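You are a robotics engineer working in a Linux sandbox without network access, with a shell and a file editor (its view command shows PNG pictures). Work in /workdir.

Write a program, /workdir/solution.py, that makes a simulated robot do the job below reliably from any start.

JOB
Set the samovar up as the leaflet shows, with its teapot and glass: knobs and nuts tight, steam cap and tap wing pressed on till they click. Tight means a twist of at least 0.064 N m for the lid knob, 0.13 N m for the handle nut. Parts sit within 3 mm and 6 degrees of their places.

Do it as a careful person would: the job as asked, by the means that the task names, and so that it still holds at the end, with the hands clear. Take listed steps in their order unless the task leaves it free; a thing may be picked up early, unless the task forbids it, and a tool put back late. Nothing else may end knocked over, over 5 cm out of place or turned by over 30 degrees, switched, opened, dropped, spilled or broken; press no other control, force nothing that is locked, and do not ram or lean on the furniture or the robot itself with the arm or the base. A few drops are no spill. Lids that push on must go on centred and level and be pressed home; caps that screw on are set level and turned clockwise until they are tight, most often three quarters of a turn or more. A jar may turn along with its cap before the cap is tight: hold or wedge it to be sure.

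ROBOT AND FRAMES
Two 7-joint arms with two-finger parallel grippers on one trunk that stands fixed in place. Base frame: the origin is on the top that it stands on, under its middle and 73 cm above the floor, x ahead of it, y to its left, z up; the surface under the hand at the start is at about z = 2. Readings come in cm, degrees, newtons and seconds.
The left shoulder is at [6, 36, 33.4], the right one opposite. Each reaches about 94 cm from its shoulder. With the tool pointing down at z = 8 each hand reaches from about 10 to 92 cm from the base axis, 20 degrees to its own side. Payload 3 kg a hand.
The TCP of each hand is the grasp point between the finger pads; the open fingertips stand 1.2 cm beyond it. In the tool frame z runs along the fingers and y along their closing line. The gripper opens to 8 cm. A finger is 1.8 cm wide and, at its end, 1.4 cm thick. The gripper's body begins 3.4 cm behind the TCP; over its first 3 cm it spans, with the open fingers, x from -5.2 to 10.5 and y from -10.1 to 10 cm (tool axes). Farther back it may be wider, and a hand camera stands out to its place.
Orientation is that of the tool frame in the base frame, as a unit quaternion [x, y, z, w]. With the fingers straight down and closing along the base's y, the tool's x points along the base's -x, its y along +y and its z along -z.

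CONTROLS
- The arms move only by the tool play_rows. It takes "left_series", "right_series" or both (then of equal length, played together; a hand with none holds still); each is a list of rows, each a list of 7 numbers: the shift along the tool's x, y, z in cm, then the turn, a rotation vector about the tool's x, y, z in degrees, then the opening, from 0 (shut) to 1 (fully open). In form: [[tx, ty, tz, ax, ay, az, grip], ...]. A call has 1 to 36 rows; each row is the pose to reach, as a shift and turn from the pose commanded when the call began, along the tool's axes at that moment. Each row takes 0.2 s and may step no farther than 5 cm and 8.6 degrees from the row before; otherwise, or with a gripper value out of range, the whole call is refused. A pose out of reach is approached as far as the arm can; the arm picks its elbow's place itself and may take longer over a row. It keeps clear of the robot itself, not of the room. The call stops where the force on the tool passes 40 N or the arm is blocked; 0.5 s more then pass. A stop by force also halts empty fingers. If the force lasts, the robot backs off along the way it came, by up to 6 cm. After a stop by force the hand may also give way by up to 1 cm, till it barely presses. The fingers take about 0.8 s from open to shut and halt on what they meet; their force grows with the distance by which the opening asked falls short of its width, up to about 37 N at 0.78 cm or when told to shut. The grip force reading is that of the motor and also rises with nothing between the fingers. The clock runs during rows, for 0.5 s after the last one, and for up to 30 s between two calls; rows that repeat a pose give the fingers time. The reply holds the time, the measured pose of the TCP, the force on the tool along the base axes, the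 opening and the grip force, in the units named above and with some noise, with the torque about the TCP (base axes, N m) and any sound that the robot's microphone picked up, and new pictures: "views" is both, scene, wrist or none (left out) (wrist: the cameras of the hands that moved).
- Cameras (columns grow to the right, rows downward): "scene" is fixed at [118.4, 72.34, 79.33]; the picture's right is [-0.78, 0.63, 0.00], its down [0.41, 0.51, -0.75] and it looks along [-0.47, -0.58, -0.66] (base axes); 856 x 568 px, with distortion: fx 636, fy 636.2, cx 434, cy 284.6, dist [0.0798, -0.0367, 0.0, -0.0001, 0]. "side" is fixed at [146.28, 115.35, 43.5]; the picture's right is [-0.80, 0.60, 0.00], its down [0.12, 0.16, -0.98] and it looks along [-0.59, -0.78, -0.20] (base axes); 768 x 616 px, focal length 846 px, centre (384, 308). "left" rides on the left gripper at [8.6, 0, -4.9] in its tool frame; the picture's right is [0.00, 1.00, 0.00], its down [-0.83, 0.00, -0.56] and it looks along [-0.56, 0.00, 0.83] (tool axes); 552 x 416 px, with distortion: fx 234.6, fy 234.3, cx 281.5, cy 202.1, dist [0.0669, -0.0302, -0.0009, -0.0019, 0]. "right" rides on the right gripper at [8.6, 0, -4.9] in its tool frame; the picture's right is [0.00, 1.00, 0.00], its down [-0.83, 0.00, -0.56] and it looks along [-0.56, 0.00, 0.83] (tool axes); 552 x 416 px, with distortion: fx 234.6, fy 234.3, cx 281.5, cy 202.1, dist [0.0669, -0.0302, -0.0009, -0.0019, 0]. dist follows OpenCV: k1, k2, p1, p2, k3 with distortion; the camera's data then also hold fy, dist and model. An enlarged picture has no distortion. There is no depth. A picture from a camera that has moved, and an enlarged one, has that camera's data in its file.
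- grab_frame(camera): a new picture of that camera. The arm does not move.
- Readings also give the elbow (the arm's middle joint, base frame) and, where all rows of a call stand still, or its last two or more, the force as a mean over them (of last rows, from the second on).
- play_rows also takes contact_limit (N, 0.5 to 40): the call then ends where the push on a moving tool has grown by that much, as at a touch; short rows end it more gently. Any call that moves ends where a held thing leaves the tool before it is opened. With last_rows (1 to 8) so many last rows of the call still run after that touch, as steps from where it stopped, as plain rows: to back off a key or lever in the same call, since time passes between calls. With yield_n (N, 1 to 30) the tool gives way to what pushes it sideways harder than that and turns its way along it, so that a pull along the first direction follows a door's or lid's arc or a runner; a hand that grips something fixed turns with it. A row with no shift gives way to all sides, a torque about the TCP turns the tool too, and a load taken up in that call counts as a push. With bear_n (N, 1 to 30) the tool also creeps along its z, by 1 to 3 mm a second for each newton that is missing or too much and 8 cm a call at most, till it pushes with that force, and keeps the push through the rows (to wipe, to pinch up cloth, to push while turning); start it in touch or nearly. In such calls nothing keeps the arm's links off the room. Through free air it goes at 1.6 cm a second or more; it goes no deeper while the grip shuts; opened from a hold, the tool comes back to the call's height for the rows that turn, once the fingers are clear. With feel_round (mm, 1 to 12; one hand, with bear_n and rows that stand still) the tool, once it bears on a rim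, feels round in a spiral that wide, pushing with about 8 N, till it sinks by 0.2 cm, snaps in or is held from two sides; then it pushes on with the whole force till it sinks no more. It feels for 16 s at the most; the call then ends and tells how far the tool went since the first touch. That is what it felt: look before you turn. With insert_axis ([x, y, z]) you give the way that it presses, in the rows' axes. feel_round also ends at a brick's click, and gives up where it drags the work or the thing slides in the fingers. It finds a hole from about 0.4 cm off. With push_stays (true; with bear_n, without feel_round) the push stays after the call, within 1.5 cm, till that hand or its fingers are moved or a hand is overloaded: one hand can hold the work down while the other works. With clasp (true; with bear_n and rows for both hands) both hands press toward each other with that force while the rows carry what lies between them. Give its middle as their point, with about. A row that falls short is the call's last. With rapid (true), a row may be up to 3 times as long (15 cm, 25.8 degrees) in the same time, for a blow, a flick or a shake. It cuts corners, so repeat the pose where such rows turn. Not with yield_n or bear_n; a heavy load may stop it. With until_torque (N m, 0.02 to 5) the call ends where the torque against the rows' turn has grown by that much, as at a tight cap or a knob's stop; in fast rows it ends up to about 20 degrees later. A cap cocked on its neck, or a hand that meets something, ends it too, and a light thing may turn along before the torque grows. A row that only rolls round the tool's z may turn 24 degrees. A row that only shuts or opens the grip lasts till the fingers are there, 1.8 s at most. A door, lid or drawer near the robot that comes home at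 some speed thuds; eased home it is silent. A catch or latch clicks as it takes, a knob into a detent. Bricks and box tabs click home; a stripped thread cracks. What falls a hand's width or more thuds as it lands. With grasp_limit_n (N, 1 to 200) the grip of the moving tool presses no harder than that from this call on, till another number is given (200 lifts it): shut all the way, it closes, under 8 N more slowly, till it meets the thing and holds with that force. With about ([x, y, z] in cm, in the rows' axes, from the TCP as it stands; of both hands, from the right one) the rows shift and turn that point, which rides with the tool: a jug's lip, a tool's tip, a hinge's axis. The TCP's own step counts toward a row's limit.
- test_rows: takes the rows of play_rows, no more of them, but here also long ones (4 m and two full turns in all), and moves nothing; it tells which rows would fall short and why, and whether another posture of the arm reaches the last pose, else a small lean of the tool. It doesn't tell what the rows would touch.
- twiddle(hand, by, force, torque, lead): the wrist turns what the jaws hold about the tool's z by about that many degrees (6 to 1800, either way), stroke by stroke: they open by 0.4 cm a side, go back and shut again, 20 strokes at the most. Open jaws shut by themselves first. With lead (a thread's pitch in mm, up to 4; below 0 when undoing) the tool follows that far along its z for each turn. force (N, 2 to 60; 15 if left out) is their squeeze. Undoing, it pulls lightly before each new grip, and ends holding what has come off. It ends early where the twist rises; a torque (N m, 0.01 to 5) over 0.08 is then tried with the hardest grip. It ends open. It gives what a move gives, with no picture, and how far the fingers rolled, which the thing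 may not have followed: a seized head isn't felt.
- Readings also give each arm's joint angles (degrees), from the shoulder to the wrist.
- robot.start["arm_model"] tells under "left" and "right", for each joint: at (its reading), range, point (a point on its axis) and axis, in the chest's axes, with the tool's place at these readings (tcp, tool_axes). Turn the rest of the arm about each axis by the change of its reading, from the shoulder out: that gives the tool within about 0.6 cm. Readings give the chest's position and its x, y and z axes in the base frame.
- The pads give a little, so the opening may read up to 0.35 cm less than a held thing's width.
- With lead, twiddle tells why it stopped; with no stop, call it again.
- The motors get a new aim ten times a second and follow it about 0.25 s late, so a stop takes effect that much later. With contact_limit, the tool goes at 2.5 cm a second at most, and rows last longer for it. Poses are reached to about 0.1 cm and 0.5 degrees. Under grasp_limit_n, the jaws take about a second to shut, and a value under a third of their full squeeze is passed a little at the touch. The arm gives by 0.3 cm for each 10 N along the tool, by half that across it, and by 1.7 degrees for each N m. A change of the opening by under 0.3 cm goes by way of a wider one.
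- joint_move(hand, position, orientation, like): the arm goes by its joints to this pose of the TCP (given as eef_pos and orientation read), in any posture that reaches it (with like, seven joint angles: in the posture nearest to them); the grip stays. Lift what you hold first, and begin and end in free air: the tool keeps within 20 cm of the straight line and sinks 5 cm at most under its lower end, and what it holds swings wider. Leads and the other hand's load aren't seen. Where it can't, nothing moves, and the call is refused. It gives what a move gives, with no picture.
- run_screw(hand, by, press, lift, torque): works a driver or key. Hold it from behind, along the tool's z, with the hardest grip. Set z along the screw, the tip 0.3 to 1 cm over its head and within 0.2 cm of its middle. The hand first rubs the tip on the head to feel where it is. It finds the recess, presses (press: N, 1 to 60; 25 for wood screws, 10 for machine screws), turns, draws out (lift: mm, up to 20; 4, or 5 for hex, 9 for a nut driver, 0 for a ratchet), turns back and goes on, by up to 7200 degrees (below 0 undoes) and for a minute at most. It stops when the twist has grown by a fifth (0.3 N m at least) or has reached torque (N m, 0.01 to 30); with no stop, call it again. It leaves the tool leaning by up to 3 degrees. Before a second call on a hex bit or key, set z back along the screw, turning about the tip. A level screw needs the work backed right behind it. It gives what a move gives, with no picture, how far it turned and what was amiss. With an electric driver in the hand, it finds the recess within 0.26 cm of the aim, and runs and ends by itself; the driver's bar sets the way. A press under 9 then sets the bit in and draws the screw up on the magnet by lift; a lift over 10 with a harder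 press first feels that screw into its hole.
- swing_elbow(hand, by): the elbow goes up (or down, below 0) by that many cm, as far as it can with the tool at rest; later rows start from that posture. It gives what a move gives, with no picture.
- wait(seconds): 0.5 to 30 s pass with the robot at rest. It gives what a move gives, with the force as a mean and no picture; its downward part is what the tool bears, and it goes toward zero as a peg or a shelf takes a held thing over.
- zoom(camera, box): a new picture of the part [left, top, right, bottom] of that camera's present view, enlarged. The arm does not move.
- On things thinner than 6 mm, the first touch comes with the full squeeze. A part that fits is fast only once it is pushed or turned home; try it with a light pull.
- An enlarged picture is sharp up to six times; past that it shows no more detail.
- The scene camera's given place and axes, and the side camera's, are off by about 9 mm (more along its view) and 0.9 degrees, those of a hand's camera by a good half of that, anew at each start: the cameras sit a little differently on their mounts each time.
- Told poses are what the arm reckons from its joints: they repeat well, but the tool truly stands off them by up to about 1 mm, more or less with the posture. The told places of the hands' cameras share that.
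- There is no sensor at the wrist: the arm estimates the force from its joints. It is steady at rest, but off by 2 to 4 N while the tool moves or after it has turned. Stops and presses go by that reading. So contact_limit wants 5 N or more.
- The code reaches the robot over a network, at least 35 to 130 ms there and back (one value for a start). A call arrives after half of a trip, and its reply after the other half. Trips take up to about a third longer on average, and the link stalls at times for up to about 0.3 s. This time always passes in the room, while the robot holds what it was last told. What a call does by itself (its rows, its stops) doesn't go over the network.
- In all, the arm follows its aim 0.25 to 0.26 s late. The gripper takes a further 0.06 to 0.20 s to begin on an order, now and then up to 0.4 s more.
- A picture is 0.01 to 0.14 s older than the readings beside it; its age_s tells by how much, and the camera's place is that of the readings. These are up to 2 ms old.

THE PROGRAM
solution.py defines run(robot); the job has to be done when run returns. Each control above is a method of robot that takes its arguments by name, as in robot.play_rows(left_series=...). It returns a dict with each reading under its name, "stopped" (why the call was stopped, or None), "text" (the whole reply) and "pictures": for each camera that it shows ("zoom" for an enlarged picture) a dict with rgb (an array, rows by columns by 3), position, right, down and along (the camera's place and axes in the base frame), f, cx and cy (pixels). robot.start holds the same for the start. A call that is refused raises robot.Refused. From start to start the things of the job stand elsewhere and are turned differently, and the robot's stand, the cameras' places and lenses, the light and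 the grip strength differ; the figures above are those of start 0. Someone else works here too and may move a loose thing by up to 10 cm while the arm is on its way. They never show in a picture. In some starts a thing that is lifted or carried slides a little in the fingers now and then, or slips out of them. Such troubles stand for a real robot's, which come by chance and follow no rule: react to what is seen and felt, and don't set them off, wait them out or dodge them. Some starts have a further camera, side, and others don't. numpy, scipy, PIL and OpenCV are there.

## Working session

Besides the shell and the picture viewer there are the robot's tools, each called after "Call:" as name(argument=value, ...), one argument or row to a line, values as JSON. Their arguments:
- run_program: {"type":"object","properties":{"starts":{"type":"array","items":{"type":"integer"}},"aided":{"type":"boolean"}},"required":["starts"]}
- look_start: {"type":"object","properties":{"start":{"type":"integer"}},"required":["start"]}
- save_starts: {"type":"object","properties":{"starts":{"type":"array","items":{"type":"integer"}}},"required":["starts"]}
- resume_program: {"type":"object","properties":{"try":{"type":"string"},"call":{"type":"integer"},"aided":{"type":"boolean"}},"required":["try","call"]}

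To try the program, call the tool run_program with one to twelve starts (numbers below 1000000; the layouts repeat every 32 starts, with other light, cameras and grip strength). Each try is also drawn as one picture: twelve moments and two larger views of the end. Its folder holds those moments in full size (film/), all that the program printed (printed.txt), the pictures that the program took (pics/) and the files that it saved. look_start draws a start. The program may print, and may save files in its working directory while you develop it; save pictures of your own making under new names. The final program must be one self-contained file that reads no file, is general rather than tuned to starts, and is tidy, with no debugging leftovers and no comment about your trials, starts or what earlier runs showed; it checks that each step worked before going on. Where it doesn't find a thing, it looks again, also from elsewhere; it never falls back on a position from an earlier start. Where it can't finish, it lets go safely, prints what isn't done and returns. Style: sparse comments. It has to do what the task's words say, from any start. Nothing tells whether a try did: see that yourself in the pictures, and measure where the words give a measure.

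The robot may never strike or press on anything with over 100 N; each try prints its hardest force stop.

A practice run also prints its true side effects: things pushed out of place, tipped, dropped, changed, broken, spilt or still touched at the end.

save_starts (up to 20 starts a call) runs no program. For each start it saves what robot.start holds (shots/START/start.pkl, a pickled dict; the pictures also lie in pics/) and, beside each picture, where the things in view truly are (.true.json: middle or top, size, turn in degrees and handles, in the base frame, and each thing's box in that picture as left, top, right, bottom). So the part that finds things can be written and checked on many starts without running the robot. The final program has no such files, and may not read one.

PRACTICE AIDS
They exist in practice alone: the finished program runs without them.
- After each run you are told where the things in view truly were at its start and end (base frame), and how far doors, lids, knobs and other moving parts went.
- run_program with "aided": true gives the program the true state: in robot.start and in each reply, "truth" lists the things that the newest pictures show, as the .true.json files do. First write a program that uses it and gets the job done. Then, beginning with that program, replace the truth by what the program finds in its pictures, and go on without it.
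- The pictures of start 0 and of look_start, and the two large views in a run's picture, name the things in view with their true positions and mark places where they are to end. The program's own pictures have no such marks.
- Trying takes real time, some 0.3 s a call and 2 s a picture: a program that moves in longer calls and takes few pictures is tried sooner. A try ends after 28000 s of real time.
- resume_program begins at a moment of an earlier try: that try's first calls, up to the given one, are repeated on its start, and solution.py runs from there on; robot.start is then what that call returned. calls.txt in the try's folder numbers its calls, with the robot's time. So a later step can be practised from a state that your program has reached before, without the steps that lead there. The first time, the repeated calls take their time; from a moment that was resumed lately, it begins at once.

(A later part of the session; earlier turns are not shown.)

```bash
cd /workdir; cat src/j_*.py src/k_*.py
```

```text
# ---------------------------------------------------------------- moving about and looking

WORKTOP = np.array([[42.0, -60.0], [94.0, 56.0]])


class Cell:
    """Both arms at the table."""

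    def __init__(self, robot):
        self.arms = [Arm(robot, hand) for hand in HANDS]
        self.scene, self.sweeps = Scene(), 0

    @property
    def body(self):
        return self.scene.named("body")[0]

    def travel(self, arm, goal, work=None):
        """Takes the hand to the goal, and the arm into the posture that suits the work pose near it."""
        obstacles, work, step = self.scene.obstacles(arm.load), goal if work is None else work, 3.5 if arm.load else 4.8
        posture = arm.chain.follow(obstacles.posture(arm, work)[0], between(work, goal, np.linspace(0, 1, 4)))[-1]
        first, postures, second = route(arm, goal, posture, obstacles)
        if norm(np.subtract(*arm.chain.spheres(postures)[0])).max() > np.clip(obstacles.arm_gap(arm, posture) / 3, 0.4, 2):
            arm.reach(*first, step=step)
            arm.take_posture(first[-1], postures[1])
            first = []
        arm.reach(*first, *second, step=step)

    def park(self, arm):
        rest = pose(DOWN, (42, 7 + 49 * arm.side, 42))
        if norm(arm.tool[:3, 3] - rest[:3, 3]) > 2:
            self.travel(arm, rest)

    def go(self, arm, goal, work=None):
        self.park(self.arms[arm is self.arms[0]])
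        self.travel(arm, goal, work)

    def station(self, eye, points):
        """Brings a hand's camera to the eye point, facing the points. Gives that arm, or None."""
        obstacles, options = self.scene.obstacles(), []
        for arm in self.arms:
            tools = []
            for turn, slant in itertools.product(range(0, 360, 15), (10, 18, 26, 34)):
                R = rot("z", turn) @ DOWN
                R = align(R @ rot("y", -slant) @ UP, unit(points - eye).mean(0)) @ R
                tools.append(pose(R, eye - R @ arm.mount[:3, 3]))
            for tool, q, strain in zip(tools, *arm.chain.solve(np.array(tools))):
                change = attitude(arm, tool) - attitude(arm, arm.tool)
                effort = strain + angle(tool[:3, 2], -UP) / 30 + abs(change[3]) / 400 + norm(change[:3]) / 150
                options.append((effort - arm.side * eye[1] / 25 - 6 * arm.frames(tool, points).mean(), arm, tool, q))
        for cost, arm, tool, q in sorted(options, key=lambda o: o[0]):
            if np.isfinite(cost) and obstacles.headroom(arm, tool, 2) <= 0 and obstacles.leeway(arm, tool, q) > 2:
                self.go(arm, tool)
                return arm
        return None

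    def sweep(self):
        """Views of the whole worktop, each patch from several sides, and from other places each time."""
        size = np.ptp(WORKTOP, axis=0) / [2, 4]
        square = grid([0, 0.5, 1], [0, 0.5, 1])
        patches = [np.c_[WORKTOP[0] + (cell + square) * size, np.full(9, TABLE + 1)] for cell in grid(range(2), range(4))]
        change = self.sweeps % 3
        eyes = [(42 + 5 * change, 15 - 5 * change, 47), (76 + 2 * change, 15 - 4 * change, 44), (76, 40 - 3 * change, 44), (42 + 6 * change, 40, 47)]
        views = []
        for side, (x, y, z) in itertools.product((-1, 1), eyes):
            near = [patch for patch in patches if abs(patch[:, 1].mean() - y * side) < 33]
            arm = self.station(np.array([x, y * side, z + 2 * change]), np.vstack(near))
            views += [arm.view(patch) for patch in near if arm]
        self.sweeps += 1
        return views

    def circle(self, centre, radius):
        """Views of one patch from all round."""
        patch = centre * [1, 1, 0] + UP * MAT + radius * level(np.arange(0, 360, 45.0))
        views = []
        for bearing in (135, 45, -45, -135):
            eyes = (centre * [1, 1, 0] + out * level(bearing) - [back, 0, 0] + UP * (z + radius)
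                    for out, back, z in ((13, 0, 24), (11, 3, 32), (8, 10, 26)))
            arm = next(filter(None, (self.station(eye, patch) for eye in eyes)), None)
            views += [arm.view(patch)] if arm else []
        return views

    def update(self, views, low, high):
        """Checks the loose things within bounds against the views and seeks the missing. Gives doubtful finds."""
        scene = self.scene
        doubted = [t for t in scene.things if t.loose and ((low < t.middle[:2]) & (t.middle[:2] < high)).all()]
        scene.things = [t for t in scene.things if t not in doubted]
        finder = Finder(scene, views, low, high)
        for names in BY_SIZE:
            kept = [t for t in doubted if t.name in names and (len(finder.showing(t)) < 2 or finder.weigh(t).credit > 0.5)]
            scene.things += kept
            finder.cover(kept)
            finder.search(names)
        for thing in scene.things:
            if thing.loose:
                scene.settle(thing)
        dbg_scene(self, doubted)  #DBG
        return sorted(finder.hints, key=lambda t: -t.credit)

    def survey(self):
        """Finds everything on the table."""
        views, fixed = self.sweep(), Scene()
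        fixed.things += find_mats(views)
        Finder(fixed, views, *WORKTOP).search(["body"])
        if len(fixed.things) < 3:
            raise Trouble("the samovar's body or a mat was not found")
        true_up(self.arms, views, fixed)
        for thing in self.scene.things:
            if thing.fitted:
                thing.T = fixed.things[2].T @ inv(self.body.T) @ thing.T
        self.scene.things = fixed.things + [t for t in self.scene.things if t.loose or t.fitted]
        self.scene.wall = wall = find_wall(views, fixed.things[0])
        for hint in self.update(views, (41, wall + 2), (94, wall + 120))[:5]:
            if self.scene.lacks(hint.name):
                self.look_around(hint.middle, hint.shape.radius + 4)

    def look_around(self, centre, radius):
        self.update(self.circle(centre, radius), centre[:2] - radius, centre[:2] + radius)

    def in_sight(self, arm, tool, points, *but):
        """The share of the points that the camera would see from this pose of the hand."""
        eye, seen = apply(tool, arm.mount[:3, 3]), arm.frames(tool, points)
        for shape, T in self.scene.others(arm.load, *but) + ([(arm.load.shape, tool @ arm.hold)] if arm.load else []):
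            seen &= ~shape.hides(apply(inv(T), points), apply(inv(T), eye))
        return seen.mean()

    def vantage(self, arm, hover, points, *but):
        """A pose near the hover pose that sees the points from another side, at best from straight above."""
        obstacles, eye, target = self.scene.obstacles(arm.load), apply(hover, arm.mount[:3, 3]), points.mean(0)
        over = (target - eye) * [1, 1, 0]
        best = (-np.inf, shifted(hover, 3 * UP))
        for shift in (over, 0.6 * over, *(7 * level(heading(over) + np.arange(0, 360, 60.0)))):
            tool = shifted(hover, shift)
            tool = shifted(tool, UP * max(1.5, obstacles.headroom(arm, tool, 1.2)))
            q, strain = obstacles.posture(arm, tool)
            if np.isfinite(strain) and obstacles.leeway(arm, tool, q) > 1:
                ray = apply(tool, arm.mount[:3, 3]) - target
                merit = min(angle(ray, eye - target), 25) / 10 - angle(ray, UP) / 40 - norm(ray) / 12 - strain
                best = max(best, (merit + 5 * self.in_sight(arm, tool, points, *but), tool), key=lambda option: option[0])
        return best[1]

    def approach(self, arm, hover, work, points, *but):
        """Views of the points from the side and then from the hover pose, where the hand stays."""
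        self.go(arm, self.vantage(arm, hover, points[::1 + len(points) // 24], *but))
        side = arm.view(points, 1.0)
        self.go(arm, hover, work)
        return [side, arm.view(points, 1.0)]
# ---------------------------------------------------------------- the job

class Job(Cell):
    def mate(self, step):
        return self.scene.named(step.mate)[0]

    def seat(self, step):
        return pose(self.body.T[:3, :3], apply(self.mate(step).T, step.seat))

    def mouth(self, step):
        return apply(self.seat(step), step.mouth[0] * level(np.arange(0, 360, 30.0)) + UP * (step.mouth[1] + 0.15))

    def misfit(self, thing, step):
        """How far a thing is beside and above its seat, and by how many degrees it leans or is turned."""
        T = inv(self.seat(step)) @ thing.T
        turn = np.abs(wrap(heading(T[:3, 0]) - np.array(step.facings))).min() * bool(thing.shape.trim)
        return norm(T[:2, 3]), T[2, 3], np.hypot(thing.tilt, turn)

    def on_post(self, thing, step):
        beside, above, _ = self.misfit(thing, step)
        return bool(step.fastening) and beside < 0.3 and above < PERCH[step.name] + 0.2

    def direct_plan(self, step):
        """A function that gives a planner's best way from a pose straight to the step's seat."""
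        mouth = self.mouth(step)
        seats = shifted(self.seat(step), UP * LET_GO[step.name]) @ pose(rot("z", np.array(step.facings)))
        threaded = step.fastening == "thread"

        @remembered
        def extra(planner, arm, tool):
            hidden = 1 - self.in_sight(arm, shifted(tool, UP * (step.entry + 2)), mouth, planner.thing)
            return 1.5 * hidden + (max(300 / max(np.ptp(planner.swing(arm, tool)), 1) - 2.5, 0) if threaded else 0)

        def direct(planner, T):
            goals = [(0, goal) for goal in ([T] if threaded and self.on_post(Thing(step.name, T), step) else seats)]
            choices = grasps(step.name, T, [0] if threaded else range(-30, 31, 6), 1)
            return planner.best(T, choices, lambda grasp: goals, 14, extra)

        return direct

    def choose(self, step):
        """The next move for this step: its part to the seat or to a better spot, or another thing out of the way."""
        scene, direct = self.scene, self.direct_plan(step)
        loose = [t for t in scene.things if t.loose]
        things = [t for t in loose if t.name == step.name]
        things = [t for t in things if self.misfit(t, step)[0] < 2] or things
        for ignored in ([], loose):
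            planners = [Planner(scene, self.arms, t, *ignored) for t in things]
            plan = cheapest(p.towards(p.thing.T, direct, 0) for p in planners)
            if not plan or plan.cost > 6:
                plan = cheapest(p.towards(p.thing.T, direct) for p in planners)
            if plan:
                return self.clearing(plan) if ignored else plan
        raise Trouble(f"no hand can get the {step.name} to its place")

    def clearing(self, plan):
        """A plan that moves the loose thing which is most in the way of another plan."""
        def room(thing):
            obstacles = Obstacles(self.scene, thing.cloud)
            return min(min(obstacles.hand_gap(tool, hand_boxes(plan.grasp.opening, 6)), obstacles.arm_gap(plan.arm, plan.arm.chain.solve(tool)[0]))
                       for tool in np.array([plan.thing.T, plan.goal]) @ plan.grasp.tool)

        thing = min((t for t in self.scene.things if t.loose and t is not plan.thing), key=room)
        move = Planner(self.scene, self.arms, thing).aside(thing.T, [thing.T] * 9)
        if not move:
            raise Trouble(f"the {thing.name} is in the way of the {plan.thing.name}")
        return move

    def measure(self, thing, views, spread=0.15):
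        """Fits a thing's pose to close views. Gives the support in the view that bears it out least."""
        shape, others, spin = alone(thing.shape), self.scene.others(thing), 20 / thing.shape.radius * bool(thing.shape.trim)
        before = thing.T  #DBG
        thing.T, _ = fit(shape, thing.T, views, freedom(spread, [4, 4, spin], thing.T[:3, :3]), 3.3 * spread, others)
        raw = thing.tilt  #DBG
        self.scene.settle(thing)
        if thing.tilt < 0.1:
            thing.T, _ = fit(shape, thing.T, views, freedom([0.1, 0.1, 0.07], [0, 0, spin / 3]), 0.25, others, 2)
        supports = [fit(shape, thing.T, [view], freedom(0.02), 0.12, others, 1)[1] for view in views]
        note("measure", thing.name, vec(inv(before) @ thing.T), "at", thing.T[:3, 3], "tilt", raw, "sup", np.array(supports), views=views, things=[thing])  #DBG
        return min(filter(None, supports), default=0.0)

    def measure_mate(self, step, views, thing):
        mate = self.mate(step)
        free = freedom([0.15, 0.15, 0.08], [0, 0, 10 / mate.shape.radius * bool(mate.shape.trim)])
        T, support = fit(alone(mate.shape), mate.T, views, free, 0.5, self.scene.others(mate, thing))
        note("mate", mate.name, apply(T, step.seat) - apply(mate.T, step.seat), vec(inv(mate.T) @ T)[5], "sup", support, views=views, things=[Thing(mate.name, T)])  #DBG
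        if support > 0.25:
            mate.T = T
        return support > 0.25

    def measure_hold(self, arm):
        """Corrects where the load sits in the fingers, across the camera's line of sight."""
        thing = arm.load
        thing.T = arm.tool @ arm.hold
        view = arm.view(thing.cloud, 0.6)
        free = freedom([0.15, 0.05, 0.15], [1, 3, 2 * bool(thing.shape.trim)], arm.tool[:3, :3])
        T, support = fit(alone(thing.shape), thing.T, [view], free, 0.5, self.scene.others(thing))
        ray = unit(thing.middle - view.eye)
        T = shifted(T, ray * dot(thing.middle - apply(T, thing.shape.middle), ray))
        note("hold", vec(inv(arm.tool) @ T @ inv(arm.hold)), "gap", arm.gap, "sup", support, views=[view], things=[Thing(thing.name, T)])  #DBG
        if support < 0.25:
            raise Trouble(f"the {thing.name} has shifted in the fingers")
        arm.hold = inv(arm.tool) @ T

    def take(self, plan):
        """Looks at the thing closely and grips it. Gives False where what it saw calls for another plan."""
        thing, arm, grasp = plan.thing, plan.arm, plan.grasp
        arm.opening = grasp.opening
        standoff = np.clip(2.5 - apply(inv(grasp.tool), thing.shape.cloud)[:, 2].min(), 4, 6)
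        tool = thing.T @ grasp.tool
        if self.measure(thing, self.approach(arm, backed(tool, standoff), tool, thing.cloud, thing)) < 0.3:
            raise Trouble(f"the {thing.name} is not where it was")
        planner, tool = Planner(self.scene, self.arms, thing), thing.T @ grasp.tool
        boxes = hand_boxes(grasp.opening - 0.3, standoff)
        sunk = max(0.07 - planner.obstacles.above_ground(tool, boxes), 0)
        tool = shifted(tool, UP * sunk)
        if sunk > 0.2 or planner.obstacles.hand_gap(tool, boxes) < 0.05:
            note("replan", sunk)  #DBG
            return False
        arm.reach(backed(tool, standoff - 0.5))
        for _ in range(3):
            if not arm.move(tool, step=0.5, contact_limit=9)["stopped"]:
                break
        if norm(arm.tool[:3, 3] - tool[:3, 3]) > 0.3:
            raise Trouble(f"the fingers were held up on their way to the {thing.name}")
        arm.jaws(0, 20 if thing.name == "glass" else 200)
        note("took", vec(inv(tool) @ arm.tool), "sunk", sunk, "gap", arm.gap - grasp.width, "f", arm.force)  #DBG
        if not -0.45 < arm.gap - grasp.width < 0.25:
            raise Trouble(f"the fingers missed the {thing.name}")
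        hold = inv(arm.tool) @ thing.T
        arm.load, arm.hold = thing, shifted(hold, [0, -apply(hold, grasp.tool[:3, 3])[1], 0])
        return True

    def lift(self, arm, height=1.5):
        """Raises the load, unless a light pull shows it to be fast."""
        raised = shifted(arm.tool, height * UP)
        for _ in range(3):
            before = arm.tool[2, 3]
            stop = arm.move(raised, step=0.4, contact_limit=12)["stopped"]
            if stop and "left the tool" in stop:
                raise Trouble(f"the {arm.load.name} slipped out")
            if not stop:
                return True
            note("lift stop", arm.tool[2, 3] - before, arm.force)  #DBG
            if arm.tool[2, 3] - before < 0.6:
                break
        return False

    def lower(self, arm, goal, beyond):
        """Lets the load down onto the goal till it bears. Gives how far above the goal it stays."""
        for _ in range(4):
            before = arm.tool[2, 3]
            stop = arm.move(shifted(goal, -beyond * UP) @ inv(arm.hold), step=0.2, contact_limit=6)["stopped"]
            note("lower", vec(inv(goal) @ arm.tool @ arm.hold), "f", arm.force, "gap", arm.gap, bool(stop))  #DBG
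            if stop and "left the tool" in stop:
                raise Trouble(f"the {arm.load.name} slipped out")
            above = (arm.tool @ arm.hold)[2, 3] - goal[2, 3]
            if not stop or above < 0.1 or before - arm.tool[2, 3] < 0.1:
                break
        return above

    def let_go(self, arm, rise=4.0):
        arm.load.T, arm.load = arm.tool @ arm.hold, None
        if arm.opening == 0:
            arm.jaws(arm.gap + 0.9)
        arm.reach(shifted(arm.tool, rise * UP), step=1.5)

    def set_down(self, arm, goal):
        thing = arm.load
        self.go(arm, shifted(goal, 2 * UP) @ inv(arm.hold))
        arm.reach(shifted(goal, 0.9 * UP) @ inv(arm.hold))
        self.lower(arm, goal, 0.15)
        self.let_go(arm)
        self.scene.drop(thing)

    def insert(self, arm, step, spin):
        """Brings the load over its mate, measures both and lets it down onto its seat."""
        thing, slack = arm.load, PERCH[step.name] + 0.22
        for trial in range(3):
            work = self.seat(step) @ spin @ inv(arm.hold)
            if not self.measure_mate(step, self.approach(arm, shifted(work, UP * (step.entry + 2)), work, self.mouth(step)), thing):
                raise Moved(f"the {step.mate} is not where it was")
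            self.measure_hold(arm)
            goal = shifted(self.seat(step) @ spin, UP * LET_GO[step.name])
            for height in (1.2, 0.5):
                arm.reach(shifted(self.seat(step) @ spin, UP * (step.entry + height)) @ inv(arm.hold))
            above = self.lower(arm, goal, 0 if LET_GO[step.name] else 0.35)
            if above > max(slack, step.entry - 0.5 - LET_GO[step.name]):
                down = (arm.tool[:3, :3].T @ -UP).round(4).tolist()
                arm.play([arm.tool] * 2, bear_n=8, feel_round=3, insert_axis=down)
                above = self.lower(arm, pose(goal[:3, :3], (*(arm.tool @ arm.hold)[:2, 3], goal[2, 3])), 0 if LET_GO[step.name] else 0.35)
            if above < slack or not self.lift(arm, step.entry + 1.5 - above):
                return
        raise Trouble(f"the {step.name} does not go onto the {step.mate}")

    def press(self, arm, clicks):
        for force in (15, 22, 30):
            if arm.clicks > clicks:
                break
            arm.move(shifted(arm.tool, -1.3 * UP), step=0.1, contact_limit=force)
            note("press", force, arm.tool[:3, 3], arm.force)  #DBG
        return arm.clicks > clicks

    def tighten(self, arm, step):
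        """Turns the load down its thread, stroke by stroke within the hand's room, till the twist holds twice."""
        start, rest = arm.tool, max((arm.tool @ arm.hold)[2, 3] - self.seat(step)[2, 3], 0.2)
        low, high = Planner(self.scene, self.arms, arm.load).swing(arm, shifted(start, -rest * UP))
        at, turned, stops = 0.0, 0.0, 0
        while turned < 3600:
            if high - at >= 10:
                reply = arm.call("twiddle", hand=arm.hand, by=min(high - at, 165), force=20, torque=TWIST[step.name], lead=0.8)
                turned += max(reply.get("fingers rolled", 0), 10)
                stop = reply["stopped"] or ""
                if step.name in G["lazy"]: stops, stop = 1, "torque asked for"  #DBG
                stops = stops + 1 if "torque asked for" in stop else 0
                if stops == 2 or "nothing" in stop:
                    break
            elif at == low:
                break
            arm.opening, at = 2.7, low
            now = rotvec(start[:3, :3].T @ arm.tool[:3, :3])[2]
            arm.reach(*(start @ pose(rot("z", np.linspace(now, low, 4)), UP * min(turned / 360 * 0.08, rest))))
        note("tighten", low, high, "rest", rest, "turned", turned, stops)  #DBG
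        arm.opening = 2.7
        return stops == 2

    def verify(self, arm, thing, step):
        """Whether the part is seen on its seat."""
        seat = self.seat(step)
        thing.T = pose(align(thing.T[:3, 2], UP) @ thing.T[:3, :3], seat[:3, 3])
        views = [arm.view(thing.cloud, 1.2)]
        self.go(arm, self.vantage(arm, arm.tool, thing.cloud[::40], thing))
        views.append(arm.view(thing.cloud, 1.2))
        support = self.measure(thing, views)
        self.measure_mate(step, views, None)
        beside, above, turned = self.misfit(thing, step)
        if step.name in G["lazy"]: above -= PERCH[step.name]  #DBG
        note("VERIFY", step.name, np.array([beside, above, turned]))  #DBG
        if support < 0.25:
            raise Trouble(f"the {step.name} is not on the {step.mate}")
        return beside < 0.25 and abs(above) < 0.25 and turned < 4.5

    def fit_part(self, plan, step):
        arm, thing, clicks = plan.arm, plan.thing, plan.arm.clicks
        spin = pose(self.seat(step)[:3, :3].T @ plan.goal[:3, :3])
        if not self.on_post(thing, step) and self.lift(arm):
            self.insert(arm, step, spin)
        elif thing.shape.trim:
            arm.reach(pose(plan.goal[:3, :3], thing.T[:3, 3]) @ inv(arm.hold))
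        if step.fastening == "click":
            thing.fast = thing.fast or self.press(arm, clicks)
        elif step.fastening == "thread":
            thing.fast = self.tighten(arm, step)
        self.let_go(arm)
        thing.fitted = self.verify(arm, thing, step) and (thing.fast or not step.fastening)
        return thing.fitted

    def free_hand(self, arm):
        """Puts down whatever the hand still holds, and lifts the hand clear."""
        arm.call("wait", seconds=1.0)
        if arm.load and arm.opening == 0 and arm.gap > 0.15 and self.lift(arm):
            arm.load.T, tool = arm.tool @ arm.hold, inv(arm.hold)
            grasp = Grasp(tool, arm.gap + 0.1, np.degrees(np.arctan2(tool[2, 0], -tool[2, 2])), 0)
            planner = Planner(self.scene, self.arms, arm.load)
            _, goal = planner.delivery(arm, grasp, planner.rests)
            if goal is None:
                raise Trouble(f"there is no room to put the {arm.load.name} down")
            return self.set_down(arm, goal)
        if arm.load:
            arm.load.T, arm.load = arm.tool @ arm.hold, None
        arm.jaws(min(arm.gap + 0.9, 8))
        arm.move(backed(arm.tool, 4), step=1.5)

    def prepare(self):
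        for arm in self.arms:
            if not arm.calibrate():
                self.park(arm)
                arm.calibrate()
        self.survey()

    def install(self, step):
        for _ in range(12):
            if _ >= G["tries"]: raise Trouble("debug limit")  #DBG
            if not any(t.loose for t in self.scene.named(step.name)):
                if self.sweeps > 6:
                    raise Trouble(f"the {step.name} was not found")
                self.survey()
                continue
            plan = self.choose(step)
            dbg_plan(plan)  #DBG
            try:
                if not self.take(plan):
                    continue
                if not plan.final:
                    self.lift(plan.arm)
                    self.set_down(plan.arm, plan.goal)
                elif self.fit_part(plan, step):
                    return
            except Trouble as trouble:
                print(f"{trouble}; looking again")
                self.free_hand(plan.arm)
                if isinstance(trouble, Moved):
                    self.survey()
                else:
                    self.look_around(plan.thing.middle, 15)
        raise Trouble(f"the {step.name} could not be fitted")


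def run(robot):
    job, left = Job(robot), list(STEPS)
    job, left = dbg_start(robot, job, left)  #DBG
    try:
        if not job.sweeps:  #DBG
            job.prepare()
        while left:
            dbg_step(job, left)  #DBG
            job.install(left[0])
            left.pop(0)
    except Trouble as trouble:
        print(f"Stopped: {trouble}. Not done: {', '.join(step.name for step in left)}.")
    for arm in job.arms:
        job.park(arm)
    dbg_end(job)  #DBG
```

```bash
cd /workdir; cat src/e_*.py src/i_*.py
```

```text
# ---------------------------------------------------------------- pictures and edge fitting

class View:
    """An undistorted picture with its camera's pose."""

    def __init__(self, picture, camera=None):
        rgb, self.f = picture["rgb"], picture["f"]
        self.centre = np.array([picture["cx"], picture["cy"]]) - 0.5
        if "dist" in picture:
            K = np.array([[self.f, 0, self.centre[0]], [0, self.f, self.centre[1]], [0, 0, 1]])
            rgb = cv2.undistort(rgb, K + np.diag([0, picture["fy"] - self.f, 0]), np.array(picture["dist"], float), None, K)
        self.rgb, self.size = rgb, np.array(rgb.shape[1::-1])
        self.camera = told_camera(picture) if camera is None else camera
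        self.fingers = []

    @property
    def eye(self):
        return self.camera[:3, 3]

    def project(self, P):
        Q = (P - self.eye) @ self.camera[:3, :3]
        return Q[..., :2] * (self.f / np.maximum(Q[..., 2:], 0.1)) + self.centre

    def shows(self, uv, margin=3):
        return ((uv >= margin) & (uv <= self.size - 1 - margin)).all(-1)

    def scale(self, point):
        return self.f / max((point - self.eye) @ self.camera[:3, 2], 3.0)

    def colours(self, P):
        """Logarithmic colour at each point; NaN outside the picture."""
        uv = self.project(P)
        u, v = np.moveaxis(np.clip(uv + 0.5, 0, self.size - 1).astype(int), -1, 0)
        return np.where(self.shows(uv, 0)[..., None], np.log(self.rgb[v, u].astype(np.float32) + 4), np.float32("nan"))

    def profiles(self, uv, normals, reach):
        """Strength of edges that run across each normal, at each pixel along it."""
        low, high = np.maximum(uv.min(0) - reach - 4, 0).astype(int), (uv.max(0) + reach + 6).astype(int)
        at = (uv[:, None] - low + normals[:, None] * np.arange(-reach, reach + 1)[:, None]).astype(np.float32)
        slopes = gradients(self.rgb[low[1]:high[1], low[0]:high[0]])
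        gx, gy = (cv2.remap(g, at[..., 0], at[..., 1], cv2.INTER_LINEAR) for g in slopes)
        nx, ny = normals[:, 0, None, None], normals[:, 1, None, None]
        return np.maximum(norm(gx * nx + gy * ny) - 1.3 * norm(gy * nx - gx * ny), 0)


def gradients(rgb):
    tone = cv2.GaussianBlur(np.log(rgb.astype(np.float32) + 25), (0, 0), 0.8)
    return cv2.Scharr(tone, -1, 1, 0, scale=1 / 32), cv2.Scharr(tone, -1, 0, 1, scale=1 / 32)


def told_camera(picture):
    axes = np.c_[picture["right"], picture["down"], picture["along"]]
    return pose(Rotation.from_matrix(axes).as_matrix(), picture["position"])


def sight(view, shape, T, others=(), spacing=5):
    """The edges of a shape at T that the view shows past the other things, in the base frame."""
    step = max(spacing / view.scale(apply(T, shape.middle)), shape.radius / 90)
    P, D = shape.edges(apply(inv(T), view.eye), step)
    P, D = apply(T, P), D @ T[:3, :3].T
    seen = view.shows(view.project(P))
    for other, place in [*others, *view.fingers]:
        if not other.clear and seen.any():
            back = inv(place)
            seen[seen] = ~other.hides(apply(back, P[seen]), apply(back, view.eye))
    return P[seen], D[seen]


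class Match:
    """The picture's edges near a model's edges, and how a small motion about the pivot shifts the model's."""

    def __init__(self, view, P, D, pivot, reach):
        self.scale = view.scale(P.mean(0))
        self.reach = int(np.clip(reach * self.scale, 4, 90)) + 2
        uv = view.project(P)
        normals = unit(view.project(P + 0.01 * D) - uv)[:, ::-1] * [1, -1]
        pull = np.stack([dot(view.project(P + 0.01 * e) - uv, normals) for e in np.eye(3)], 1) * 100
        self.J = np.c_[pull, np.radians(np.cross(P - pivot, pull))]
        g = view.profiles(uv, normals, self.reach)
        before, here, after = g[:, :-2], g[:, 1:-1], g[:, 2:]
        self.ridge = np.where((here >= before) & (here > after), np.maximum(here - 0.004, 0) / (here + 0.035), 0)
        rows, best = np.arange(len(g))[:, None], np.argsort(-self.ridge, 1)[:, :6]
        fine = (after - before) / np.maximum(2 * (2 * here - before - after), 1e-6)
        self.offsets = best + 1 - self.reach + np.clip(fine[rows, best], -0.5, 0.5)
        self.strength = self.ridge[rows, best]

    def votes(self, motions, blur):
        width = max(blur * self.scale, 1.0)
        s = np.arange(-self.reach, self.reach + 1)
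        field = (self.strength[..., None] ** 2 * np.exp(-0.5 * ((s - self.offsets[..., None]) / width) ** 2)).max(1)
        some = np.arange(0, len(field), 1 + len(field) // 300)
        at = np.clip(self.J[some] @ motions.T + self.reach + 0.5, 0, 2 * self.reach).astype(int)
        return field[some[:, None], at].mean(0) * len(field)

    def equations(self, motion, blur):
        width = max(blur * self.scale, 0.9)
        residual = self.offsets - (self.J @ motion)[:, None]
        w = self.strength ** 2 * np.exp(-0.5 * (residual / width) ** 2)
        w /= (w.sum(1, keepdims=True) + 0.25) * width ** 2
        return self.J.T @ (self.J * w.sum(1)[:, None]), self.J.T @ (w * self.offsets).sum(1)

    def support(self, motion):
        residual = self.offsets - (self.J @ motion)[:, None]
        return (self.strength * np.exp(-0.5 * (residual / max(0.035 * self.scale, 1.0)) ** 2)).max(1)


def freedom(shift, turn=0.0, axes=np.eye(3)):
    """Likely motions as columns: so far along and so many degrees about each of the axes."""
    sizes = np.r_[np.broadcast_to(shift, 3), np.broadcast_to(turn, 3)]
    return (np.kron(np.eye(2), axes) * sizes)[:, sizes > 0]


def fit(members, T, views, free, reach, others=(), rounds=3):
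    """Moves a rigid group of (shape, pose within the group) onto the views' edges. Gives the pose and its support."""
    support = 0.0
    pivot = apply(T @ members[0][1], members[0][0].middle)
    gone = np.zeros(free.shape[1])
    for turn in range(rounds):
        placed = [(shape, T @ place) for shape, place in members]
        matches = []
        for view in views:
            P, D = map(np.vstack, zip(*[sight(view, *m, [*others, *(o for o in placed if o is not m)]) for m in placed]))
            if len(P) > 10:
                matches.append(Match(view, P, D, pivot, reach))
        if not matches:
            return T, 0.0
        x, blur = np.zeros(free.shape[1]), reach / 2
        if turn == 0:
            tries = np.random.default_rng(0).normal(size=(2500, len(x))) * np.linspace(0, 1, 2500)[:, None] ** 0.3
            blur = reach / 6
            x = tries[np.argmax(sum(m.votes(tries @ free.T, blur) for m in matches) * (1 - 0.004 * dot(tries, tries)))]
        for width in np.geomspace(min(blur, 0.1), 0.022, 14):
            A, b = map(sum, zip(*[m.equations(free @ x, width) for m in matches]))
            x = np.linalg.solve(free.T @ A @ free / 20 + np.eye(len(x)), free.T @ b / 20 - gone)
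        gone += x
        motion = free @ x
        support = np.concatenate([m.support(motion) for m in matches]).mean()
        R = Rotation.from_rotvec(motion[3:], degrees=True).as_matrix()
        T = pose(R, pivot + motion[:3] - R @ pivot) @ T
        pivot = pivot + motion[:3]
        reach = max(reach / 3, 0.12)
    return T, support


def best_of(fits):
    return max(fits, key=lambda found: found[1])


def alone(shape):
    return [(shape, np.eye(4))]


def fingers(tool, gap):
    return [(FINGER, tool @ pose(rot("z", a)) @ pose(p=(0, gap / 2, 0))) for a in (0, 180)]
# ---------------------------------------------------------------- finding things

BY_SIZE = [["body"], ["teapot", "lid", "tube"], ["crown", "potlid", "strainer", "holder", "glass"],
           ["grip", "wing", "spindle", "knob", "nut", "cap"]]
REDNESS, YELLOWNESS = np.float32([1, -2, 1]), np.float32([0, 1, -1])
TINTS = {**dict.fromkeys(SHAPES, (-0.1, 0.45)), **dict.fromkeys(["teapot", "potlid"], (-1.5, -0.15)),
         **dict.fromkeys(["body", "lid", "crown", "wing", "spindle", "nut"], (0.65, 2.5))}


def middle_value(stack):
    """The median along the first axis, leaving out NaN."""
    stack = np.sort(stack, 0)
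    return np.take_along_axis(stack, np.isfinite(stack).sum(0, keepdims=True) // 2, 0)[0]


@functools.lru_cache(None)
def template(shape, solids, direction):
    P, D = shape.edges(shape.middle + 42 * unit(direction), shape.radius / 9, solids)
    some = np.linspace(0, len(P) - 1, min(len(P), 40)).astype(int)
    return P[some] - shape.middle, D[some]


class EdgeMap:
    """How much better than by chance a view bears out an edge of each direction at each spot."""

    def __init__(self, view, point):
        self.view = view
        shrink = min(1.0, 11 / view.scale(point))
        gx, gy = gradients(cv2.resize(view.rgb, None, fx=shrink, fy=shrink, interpolation=cv2.INTER_AREA))
        a, b = dot(gx, gx) - dot(gy, gy), 2 * dot(gx, gy)
        slope, normal = np.sqrt(np.hypot(a, b)), np.arctan2(b, a) / 2
        v, u = np.indices(slope.shape, np.float32)
        beside = [cv2.remap(slope, u + s * np.cos(normal), v + s * np.sin(normal), cv2.INTER_LINEAR) for s in (1, -1)]
        grain = 0.002 + 2 * float(np.median(slope[::4, ::4]))
        ridge = np.where(slope >= np.maximum(*beside), np.maximum(slope - grain, 0) / (slope + 0.015), 0)
        layers = []
        for k in range(8):
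            near = cv2.dilate(ridge * (np.abs(np.cos(normal - k * np.pi / 8)) > 0.945), np.ones((3, 3), np.uint8))
            near = cv2.resize(np.maximum(near, 0.6 * cv2.dilate(near, np.ones((3, 3), np.uint8))), None, fx=0.5, fy=0.5)
            layers.append(near - cv2.blur(near, (11, 11)))
        self.layers = (100 * np.stack(layers, -1)).astype(np.int8)
        self.shrink, self.strong = shrink / 2, self.layers.max(-1) > 33
        self.open = np.pad(np.ones(np.array(self.layers.shape[:2]) - 2, np.uint8), 1)
        for shape, T in view.fingers:
            self.cover(shape, T)

    def cells(self, P, offsets=np.zeros((1, 3))):
        """The flat index of the cell that shows each point, moved by each offset."""
        view, (rows, columns) = self.view, self.open.shape
        lens = view.camera[:3, :3] @ np.c_[np.r_[np.eye(2) * view.f, [view.centre + 0.5]] * self.shrink, UP]
        u, v, w = (np.add.outer(a, b) for a, b in zip(np.float32(offsets @ lens).T, np.float32((P - view.eye) @ lens).T))
        return (v / w).clip(0, rows - 1).astype(np.int32) * columns + (u / w).clip(0, columns - 1).astype(np.int32)

    def cover(self, shape, T):
        """Takes a known thing out of the picture."""
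        for solid, hull in zip(shape.solids, shape.hulls):
            outline = cv2.convexHull((self.view.project(apply(T, hull.points[hull.vertices])) * self.shrink).round().astype(np.int32))
            if solid is not getattr(shape, "sheet", None):
                cv2.fillConvexPoly(self.open, outline, 0)
            cv2.polylines(self.open, [outline], True, 0, 2)
        self.layers *= self.open[..., None].view(np.int8)

    def busy(self, P):
        density = cv2.blur(self.strong * self.open * np.float32(1), (23, 23))
        cells = self.cells(P)[0]
        return (density.take(cells) > 0.07) * self.open.take(cells), self.open.take(cells)

    def agreement(self, shape, solids, R, middles):
        """For the shape's middle at each place: the evidence for its outline, and how much of that is in sight."""
        sums = np.zeros((2, len(middles)))
        inside = np.flatnonzero(self.view.shows(self.view.project(middles), -20))
        directions = np.round(4 * unit(self.view.eye - middles[inside]) @ R).astype(int)
        _, firsts, group = np.unique(directions @ [81, 9, 1], return_index=True, return_inverse=True)
        for k, first in enumerate(firsts):
            P, D = (A @ R.T for A in template(shape, solids, tuple(directions[first])))
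            some = inside[group == k]
            run = self.view.project(middles[some[0]] + P + 0.01 * D) - self.view.project(middles[some[0]] + P)
            layer = np.round(np.arctan2(run[:, 0], -run[:, 1]) * 8 / np.pi).astype(np.int32) % 8
            cells = self.cells(middles[some], P)
            sums[:, some] = self.layers.take(cells * 8 + layer[:, None]).sum(0) / 100, self.open.take(cells).sum(0)
        return sums / 40


def leanings(tilts, step, span=360):
    return [rot(level(turn), tilt) for tilt in tilts for turn in np.arange(0.0, span, step)]


class Finder:
    """Searches views of a part of the table for the things that the scene lacks."""

    def __init__(self, scene, views, low, high):
        self.scene, self.hints = scene, []
        self.spots = grid(np.arange(low[0], high[0], 0.35), np.arange(low[1], high[1], 0.35), [TABLE + 1.5])
        self.maps = [EdgeMap(v, v.eye + v.camera[:3, 2] * (TABLE - v.eye[2]) / min(v.camera[2, 2], -0.3)) for v in views]
        self.cover(scene.things)

    def cover(self, things):
        for edges, thing in itertools.product(self.maps, things):
            edges.cover(thing.shape, thing.T)
        busy, seen = np.sum([edges.busy(self.spots) for edges in self.maps], 0)
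        self.busy = self.spots[busy > 0.55 * seen]

    def score(self, shape, solids, R, middles):
        evidence, seen = sum(edges.agreement(shape, solids, R, middles) for edges in self.maps)
        return evidence / (seen + 0.6)

    def resting(self, shape, R, spots):
        """The shape's middle where it would rest over each spot."""
        if isinstance(shape, Deck):
            return spots * [1, 1, 0] + UP * TABLE + shape.middle
        P = (shape.cloud - shape.middle) @ R.T
        feet = P[np.unique((P @ (0.12 * level(np.arange(0, 360, 45.0)) - UP).T).argmax(0))]
        return np.c_[spots[:, :2], (self.scene.ground(spots[:, None] + feet) - feet[:, 2]).max(1)]

    def guesses(self, name, stage, spots, count):
        shape, found = SHAPES[name], []
        solids = shape.solids if name == "wing" else shape.core
        for R, spin in itertools.product(attitudes(name, stage), range(0, 180, 30 if name == "wing" else 180)):
            R = R @ rot("z", spin)
            middles = self.resting(shape, R, spots)
            scores = self.score(shape, solids, R, middles)
            for _ in range(min(count, len(scores))):
                i = scores.argmax()
                found.append((scores[i], R, middles[i]))
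                scores[norm(middles - middles[i]) < 1.5] = -1
        kept = []
        for score, R, middle in sorted(found, key=lambda f: -f[0]):
            if len(kept) < count and not any(norm(middle - m) < 1.5 and angle(R[:, 2], S[:, 2]) < 40 for _, S, m in kept):
                kept.append((score, R, middle))
        return [self.weigh(Thing(name, pose(R, middle - R @ shape.middle))) for score, R, middle in kept if score > 0.05]

    def spun(self, shape, T):
        turns = rot("z", np.arange(0, 360, min(6, 35 / shape.radius)))
        middle = apply(T, [shape.middle])
        return T @ pose(max(turns, key=lambda R: self.score(shape, shape.trim, T[:3, :3] @ R, middle)[0]))

    def showing(self, thing):
        """For each place that was looked from, the view that shows the most of the thing."""
        cloud, best = thing.cloud[::7], {}
        for share, view in sorted(((m.open.take(m.cells(cloud)).mean(), m.view) for m in self.maps), key=lambda s: s[0]):
            if share > 0.35:
                best[tuple(view.eye.round())] = view
        return list(best.values())

    def weigh(self, thing):
        """Fits a guess to the views and notes how credible it is."""
        shape = thing.shape
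        if shape.trim:
            thing.T = self.spun(shape, thing.T)
        views = self.showing(thing)
        free = freedom([0.2, 0.2, 0], [0, 0, 1]) if thing.name == "body" else freedom(0.22, [6, 6, 4 * bool(shape.trim)], thing.T[:3, :3])
        thing.T, support = fit(alone(shape), thing.T, views, free, 0.7, self.scene.others())
        thing.credit = 0.0
        if support:
            tint = middle_value(np.concatenate([view.colours(thing.cloud) for view in views]) @ YELLOWNESS)
            score = self.score(shape, shape.solids, thing.T[:3, :3], thing.middle[None])[0]
            thing.credit = support + score - abs(tint - np.clip(tint, *TINTS[thing.name]))
        return thing

    def second_thoughts(self, thing):
        """The most credible of all the ways that the thing could rest in about its place."""
        spots = self.spots[norm(self.spots[:, :2] - thing.middle[:2]) < 1.5]
        rivals = [g for stage in (1, 2) if thing.credit < 0.75 and thing.loose for g in self.guesses(thing.name, stage, spots, stage)]
        return max([thing, *rivals], key=lambda t: t.credit - 0.02 * (t is not thing))

    def search(self, names):
        """Adds to the scene those of the named things that it lacks and the views show."""
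        guesses = []
        for stage, enough in enumerate((0.38,) if names == ["body"] else (0.6, 0.6, 0.47)):
            for name in filter(self.scene.lacks, names):
                count = 1 if name == "body" else self.scene.lacks(name) + 2 + stage
                guesses += self.guesses(name, stage, self.spots if SHAPES[name].radius > 7.5 else self.busy, count)
            found = []
            for thing in sorted(guesses, key=lambda t: -t.credit):
                if thing.credit > enough and self.scene.lacks(thing.name) and not self.scene.taken(thing):
                    found.append(self.second_thoughts(thing))
                    self.scene.things.append(found[-1])
            if found:
                self.cover(found)
        self.hints += [t for t in guesses if self.scene.lacks(t.name) and t.credit > 0.25 and not self.scene.taken(t)]


def attitudes(name, stage):
    """The ways that a thing may rest: upright, then leaning, then lying or upside down."""
    step = 360 / np.ceil(7 * SHAPES[name].radius + 8)
    lying = leanings([90], step, 180 if name in REVERSIBLE else 360)
    return [[np.eye(3)], leanings([9], 60) + leanings([18], 36), lying * (name != "lid") + [DOWN] * (name not in REVERSIBLE)][stage]


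def find_mats(views):
    P = grid(np.arange(40, 96, 0.25), np.arange(-64, 64, 0.25), [MAT]).reshape(224, 512, 3)
    red = middle_value([view.colours(P) @ REDNESS for view in views]) > 0.3
    _, labels, stats, _ = cv2.connectedComponentsWithStats(cv2.morphologyEx(np.uint8(red), cv2.MORPH_OPEN, np.ones((7, 7))))
    patches = [P[labels == k][:, :2] for k in np.argsort(-stats[1:, cv2.CC_STAT_AREA])[:2] + 1]
    for name, patch in zip(("peg mat", "cup mat"), sorted(patches, key=lambda p: p[:, 1].mean())):
        centre, (a, b), turn = cv2.minAreaRect(np.float32(patch))
        T = pose(rot("z", wrap(2 * turn + 180 * (a < b)) / 2), (*centre, TABLE))
        yield Thing(name, fit(alone(SHAPES[name]), T, views, freedom([0.5, 0.4, 0], [0, 0, 1.5]), 1.2)[0])


def find_wall(views, mat):
    """The wall stands just beyond the table's right edge."""
    across = np.arange(-72, mat.T[1, 3] - 13, 0.25)
    P = grid(np.arange(66, 86, 0.5), across, [TABLE]).reshape(-1, len(across), 3)
    tint = middle_value(middle_value([view.colours(P) @ YELLOWNESS for view in views]))
    return across[np.nan_to_num(tint[2:] - tint[:-2]).argmax() + 1] - 1.2


def true_up(arms, views, scene):
    """Turns each camera about its TCP and shifts the mats and the body till all views of them agree."""
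    for reach in (0.5, 0.25):
        matches = []
        for (i, thing), view in itertools.product(enumerate(scene.things), views):
            P, D = sight(view, thing.shape, thing.T, scene.others(thing), 7)
            if len(P) > 10:
                B = np.zeros((6, 2 + len(scene.things), 3))
                B[3:, arms.index(view.arm)] = 0.4 * view.tool[:3, :3]
                B[:, 2 + i] = freedom([0.3, 0.3, 0], [0, 0, 0.5])
                B[:3, 2 + i, 2] = np.radians(0.5) * np.cross(UP, view.tool[:3, 3] - thing.middle)
                matches.append((Match(view, P, D, view.tool[:3, 3], reach), B.reshape(6, -1)))
        x = np.zeros(6 + 3 * len(scene.things))
        for width in np.geomspace(reach / 2, 0.06, 8):
            terms = [(B, *match.equations(B @ x, width)) for match, B in matches]
            x = np.linalg.solve(20 * np.eye(len(x)) + sum(B.T @ A @ B for B, A, _ in terms), sum(B.T @ b for B, _, b in terms))
        for arm, turn in zip(arms, x.reshape(-1, 3)):
            arm.mount = pose(rot(turn, -0.4 * norm(turn))) @ arm.mount
        for thing, (dx, dy, turn) in zip(scene.things, x.reshape(-1, 3)[2:]):
            thing.T = shifted(thing.T @ pose(rot("z", 0.5 * turn)), [0.3 * dx, 0.3 * dy, 0])
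        for view in views:
            view.camera = view.tool @ view.arm.mount
```

```bash
cd /workdir; cat dev/build.py dev/hooks.py dev/ed.py
```

```text
import glob,re,sys
def raw(): return '\n\n'.join(open(f).read() for f in sorted(glob.glob('/workdir/src/*.py')))
def source(): return raw()+'\n\n'+open('/workdir/dev/hooks.py').read()
def final():
    s=raw().replace('        if not job.sweeps:  #DBG\n    ','')
    return ''.join(l for l in s.splitlines(True) if not l.rstrip().endswith('#DBG'))
if __name__=='__main__':
    if sys.argv[1:]==['final']: open('/workdir/solution.py','w').write(final())
    else:
        open('/workdir/dev/frozen/sol.py','w').write(source())
        open('/workdir/solution.py','w').write("import sys; sys.path.insert(0,'/workdir/dev/frozen')\nfrom sol import *\nG.update(%s)\n"%','.join(sys.argv[1:]))
# debugging hooks, appended to the source in practice builds
import os,pickle,time,sys
np.set_printoptions(precision=2,suppress=True,linewidth=200); cv2.setNumThreads(1)
G=dict(calls=0,views=0,clock=0,job=None,quiet=False,stop=None,resume=None,lazy="",tries=5,minutes=22,t0=time.time())
def vec(T): return np.r_[T[:3,3],rotvec(T[:3,:3])]
def _f(a): return '%.2f'%a if isinstance(a,float) else '['+' '.join('%.2f'%x for x in a)+']' if isinstance(a,np.ndarray) else str(a)
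def note(*a,views=(),things=()):
    if G['quiet']: return
    open('log.txt','a').write('%d|%d '%(G['calls'],G['clock'])+' '.join(map(_f,a))+(' v%s'%','.join(str(v.index) for v in views) if views else '')+'\n')
    for v in views: pickle.dump(('things',v.index,[(t.name,t.T) for t in things]),open('views.pkl','ab'))
def dbg_view(v):
    v.index=G['views']; G['views']+=1; j=G['job']
    pickle.dump(('view',v.index,dict(png=cv2.imencode('.jpg',v.rgb,[1,97])[1],f=v.f,cx=v.centre[0]+.5,cy=v.centre[1]+.5,camera=v.camera,tool=v.tool,hand=v.arm.hand,fingers=[f[1] for f in v.fingers[:2]],tag=str(v.index),things=[],call=G['calls'],
        scene=[(t.name,v.tool@v.arm.hold if t is v.arm.load else t.T) for t in j.scene.things])),open('views.pkl','ab'))
def dbg_call(arm,control,args,r):
    G['calls']+=1; G['clock']=r.get('clock',G['clock']); st=r.get('stopped')
    open('joints.txt','a').write(' '.join(map(str,[G['calls'],int(arm.side),G['clock'],*arm.read('joint angles'),*arm.read('elbow'),*arm.force,arm.gap]))+'\n')
    if time.time()-G['t0']>60*G['minutes']: raise SystemExit('watchdog')
    if r.get('heard') or (st and 'as much as was asked' not in st) or 'feel_round' in args:
        x=' '.join(l for l in r['text'].split('\n') if not l.startswith(('clock','left_','right_','chest','right joints','left joints','stops so')))
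        note('  !',control,arm.tool[:3,3],x[:260] if 'feel_round' in args else '%s %s %s'%(r.get('heard'),st,r.get('fingers rolled','')))
def dbg_scene(job,old):
    note('SCENE',', '.join('%s %d (%.0f,%.0f)%s'%(t.name,100*t.credit,*t.middle[:2],' t%d'%t.tilt if t.tilt>1 else '') for t in job.scene.things if not getattr(t,'told',0)),'LACKS',[n for g in BY_SIZE for n in g if job.scene.lacks(n)],'cpu',time.process_time())
    for t in job.scene.things: t.told=1
def dbg_plan(p):
    final=p.final
    note('PLAN',p.thing.name,'seat' if final else 'stage '+_f(p.goal[:3,3])+' t%d'%angle(p.goal[:3,2],UP),p.arm.hand,'cost',p.cost,'pitch',int(p.grasp.pitch),'w',p.grasp.width,'yaw',int(attitude(p.arm,p.thing.T@p.grasp.tool)[3]),int(attitude(p.arm,p.goal@p.grasp.tool)[3]),'cpu',int(time.process_time()))
class _P(pickle.Pickler):
    def persistent_id(s,o): return 'robot' if o is G['robot'] else next((n for n in SHAPES if SHAPES[n] is o),None) if isinstance(o,Shape) else None
class _U(pickle.Unpickler):
    def persistent_load(s,n): return G['robot'] if n=='robot' else SHAPES[n]
    def find_class(s,m,n): return globals()[n] if m in('sol','dbg') else super().find_class(m,n)
def dbg_start(robot,job,left):
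    G['robot']=robot
    if robot.start['clock']>0:
        job,n,G['calls']=_U(open(G['resume'],'rb')).load(); left=STEPS[-n:]
        for a in job.arms: a.readings.update(robot.start)
    G['job']=job; return job,left
def dbg_step(job,left):
    job.arms[0].call('wait',seconds=.5); k=len(STEPS)-len(left); note('==== STEP',k,left[0].name)
    _P(open('state%d.pkl'%k,'wb')).dump((job,len(left),G['calls']))
    if G['stop'] is not None and k>=G['stop'] or os.path.exists('STOP') or os.path.exists('/workdir/STOP'): raise SystemExit('stop')
def dbg_end(job): note('END cpu',time.process_time())
_print=print
def print(*a,**k):
    if G['job']: note('PRINT',*a)
    _print(*a,**k)
import glob
def sub(f,*pairs):
    p=glob.glob('/workdir/src/%s_*.py'%f)[0] if len(f)==1 else '/workdir/dev/'+f; s=open(p).read()
    for a,b in zip(pairs[::2],pairs[1::2]):
        assert s.count(a)==1,(f,s.count(a),a); s=s.replace(a,b)
    open(p,'w').write(s)
```

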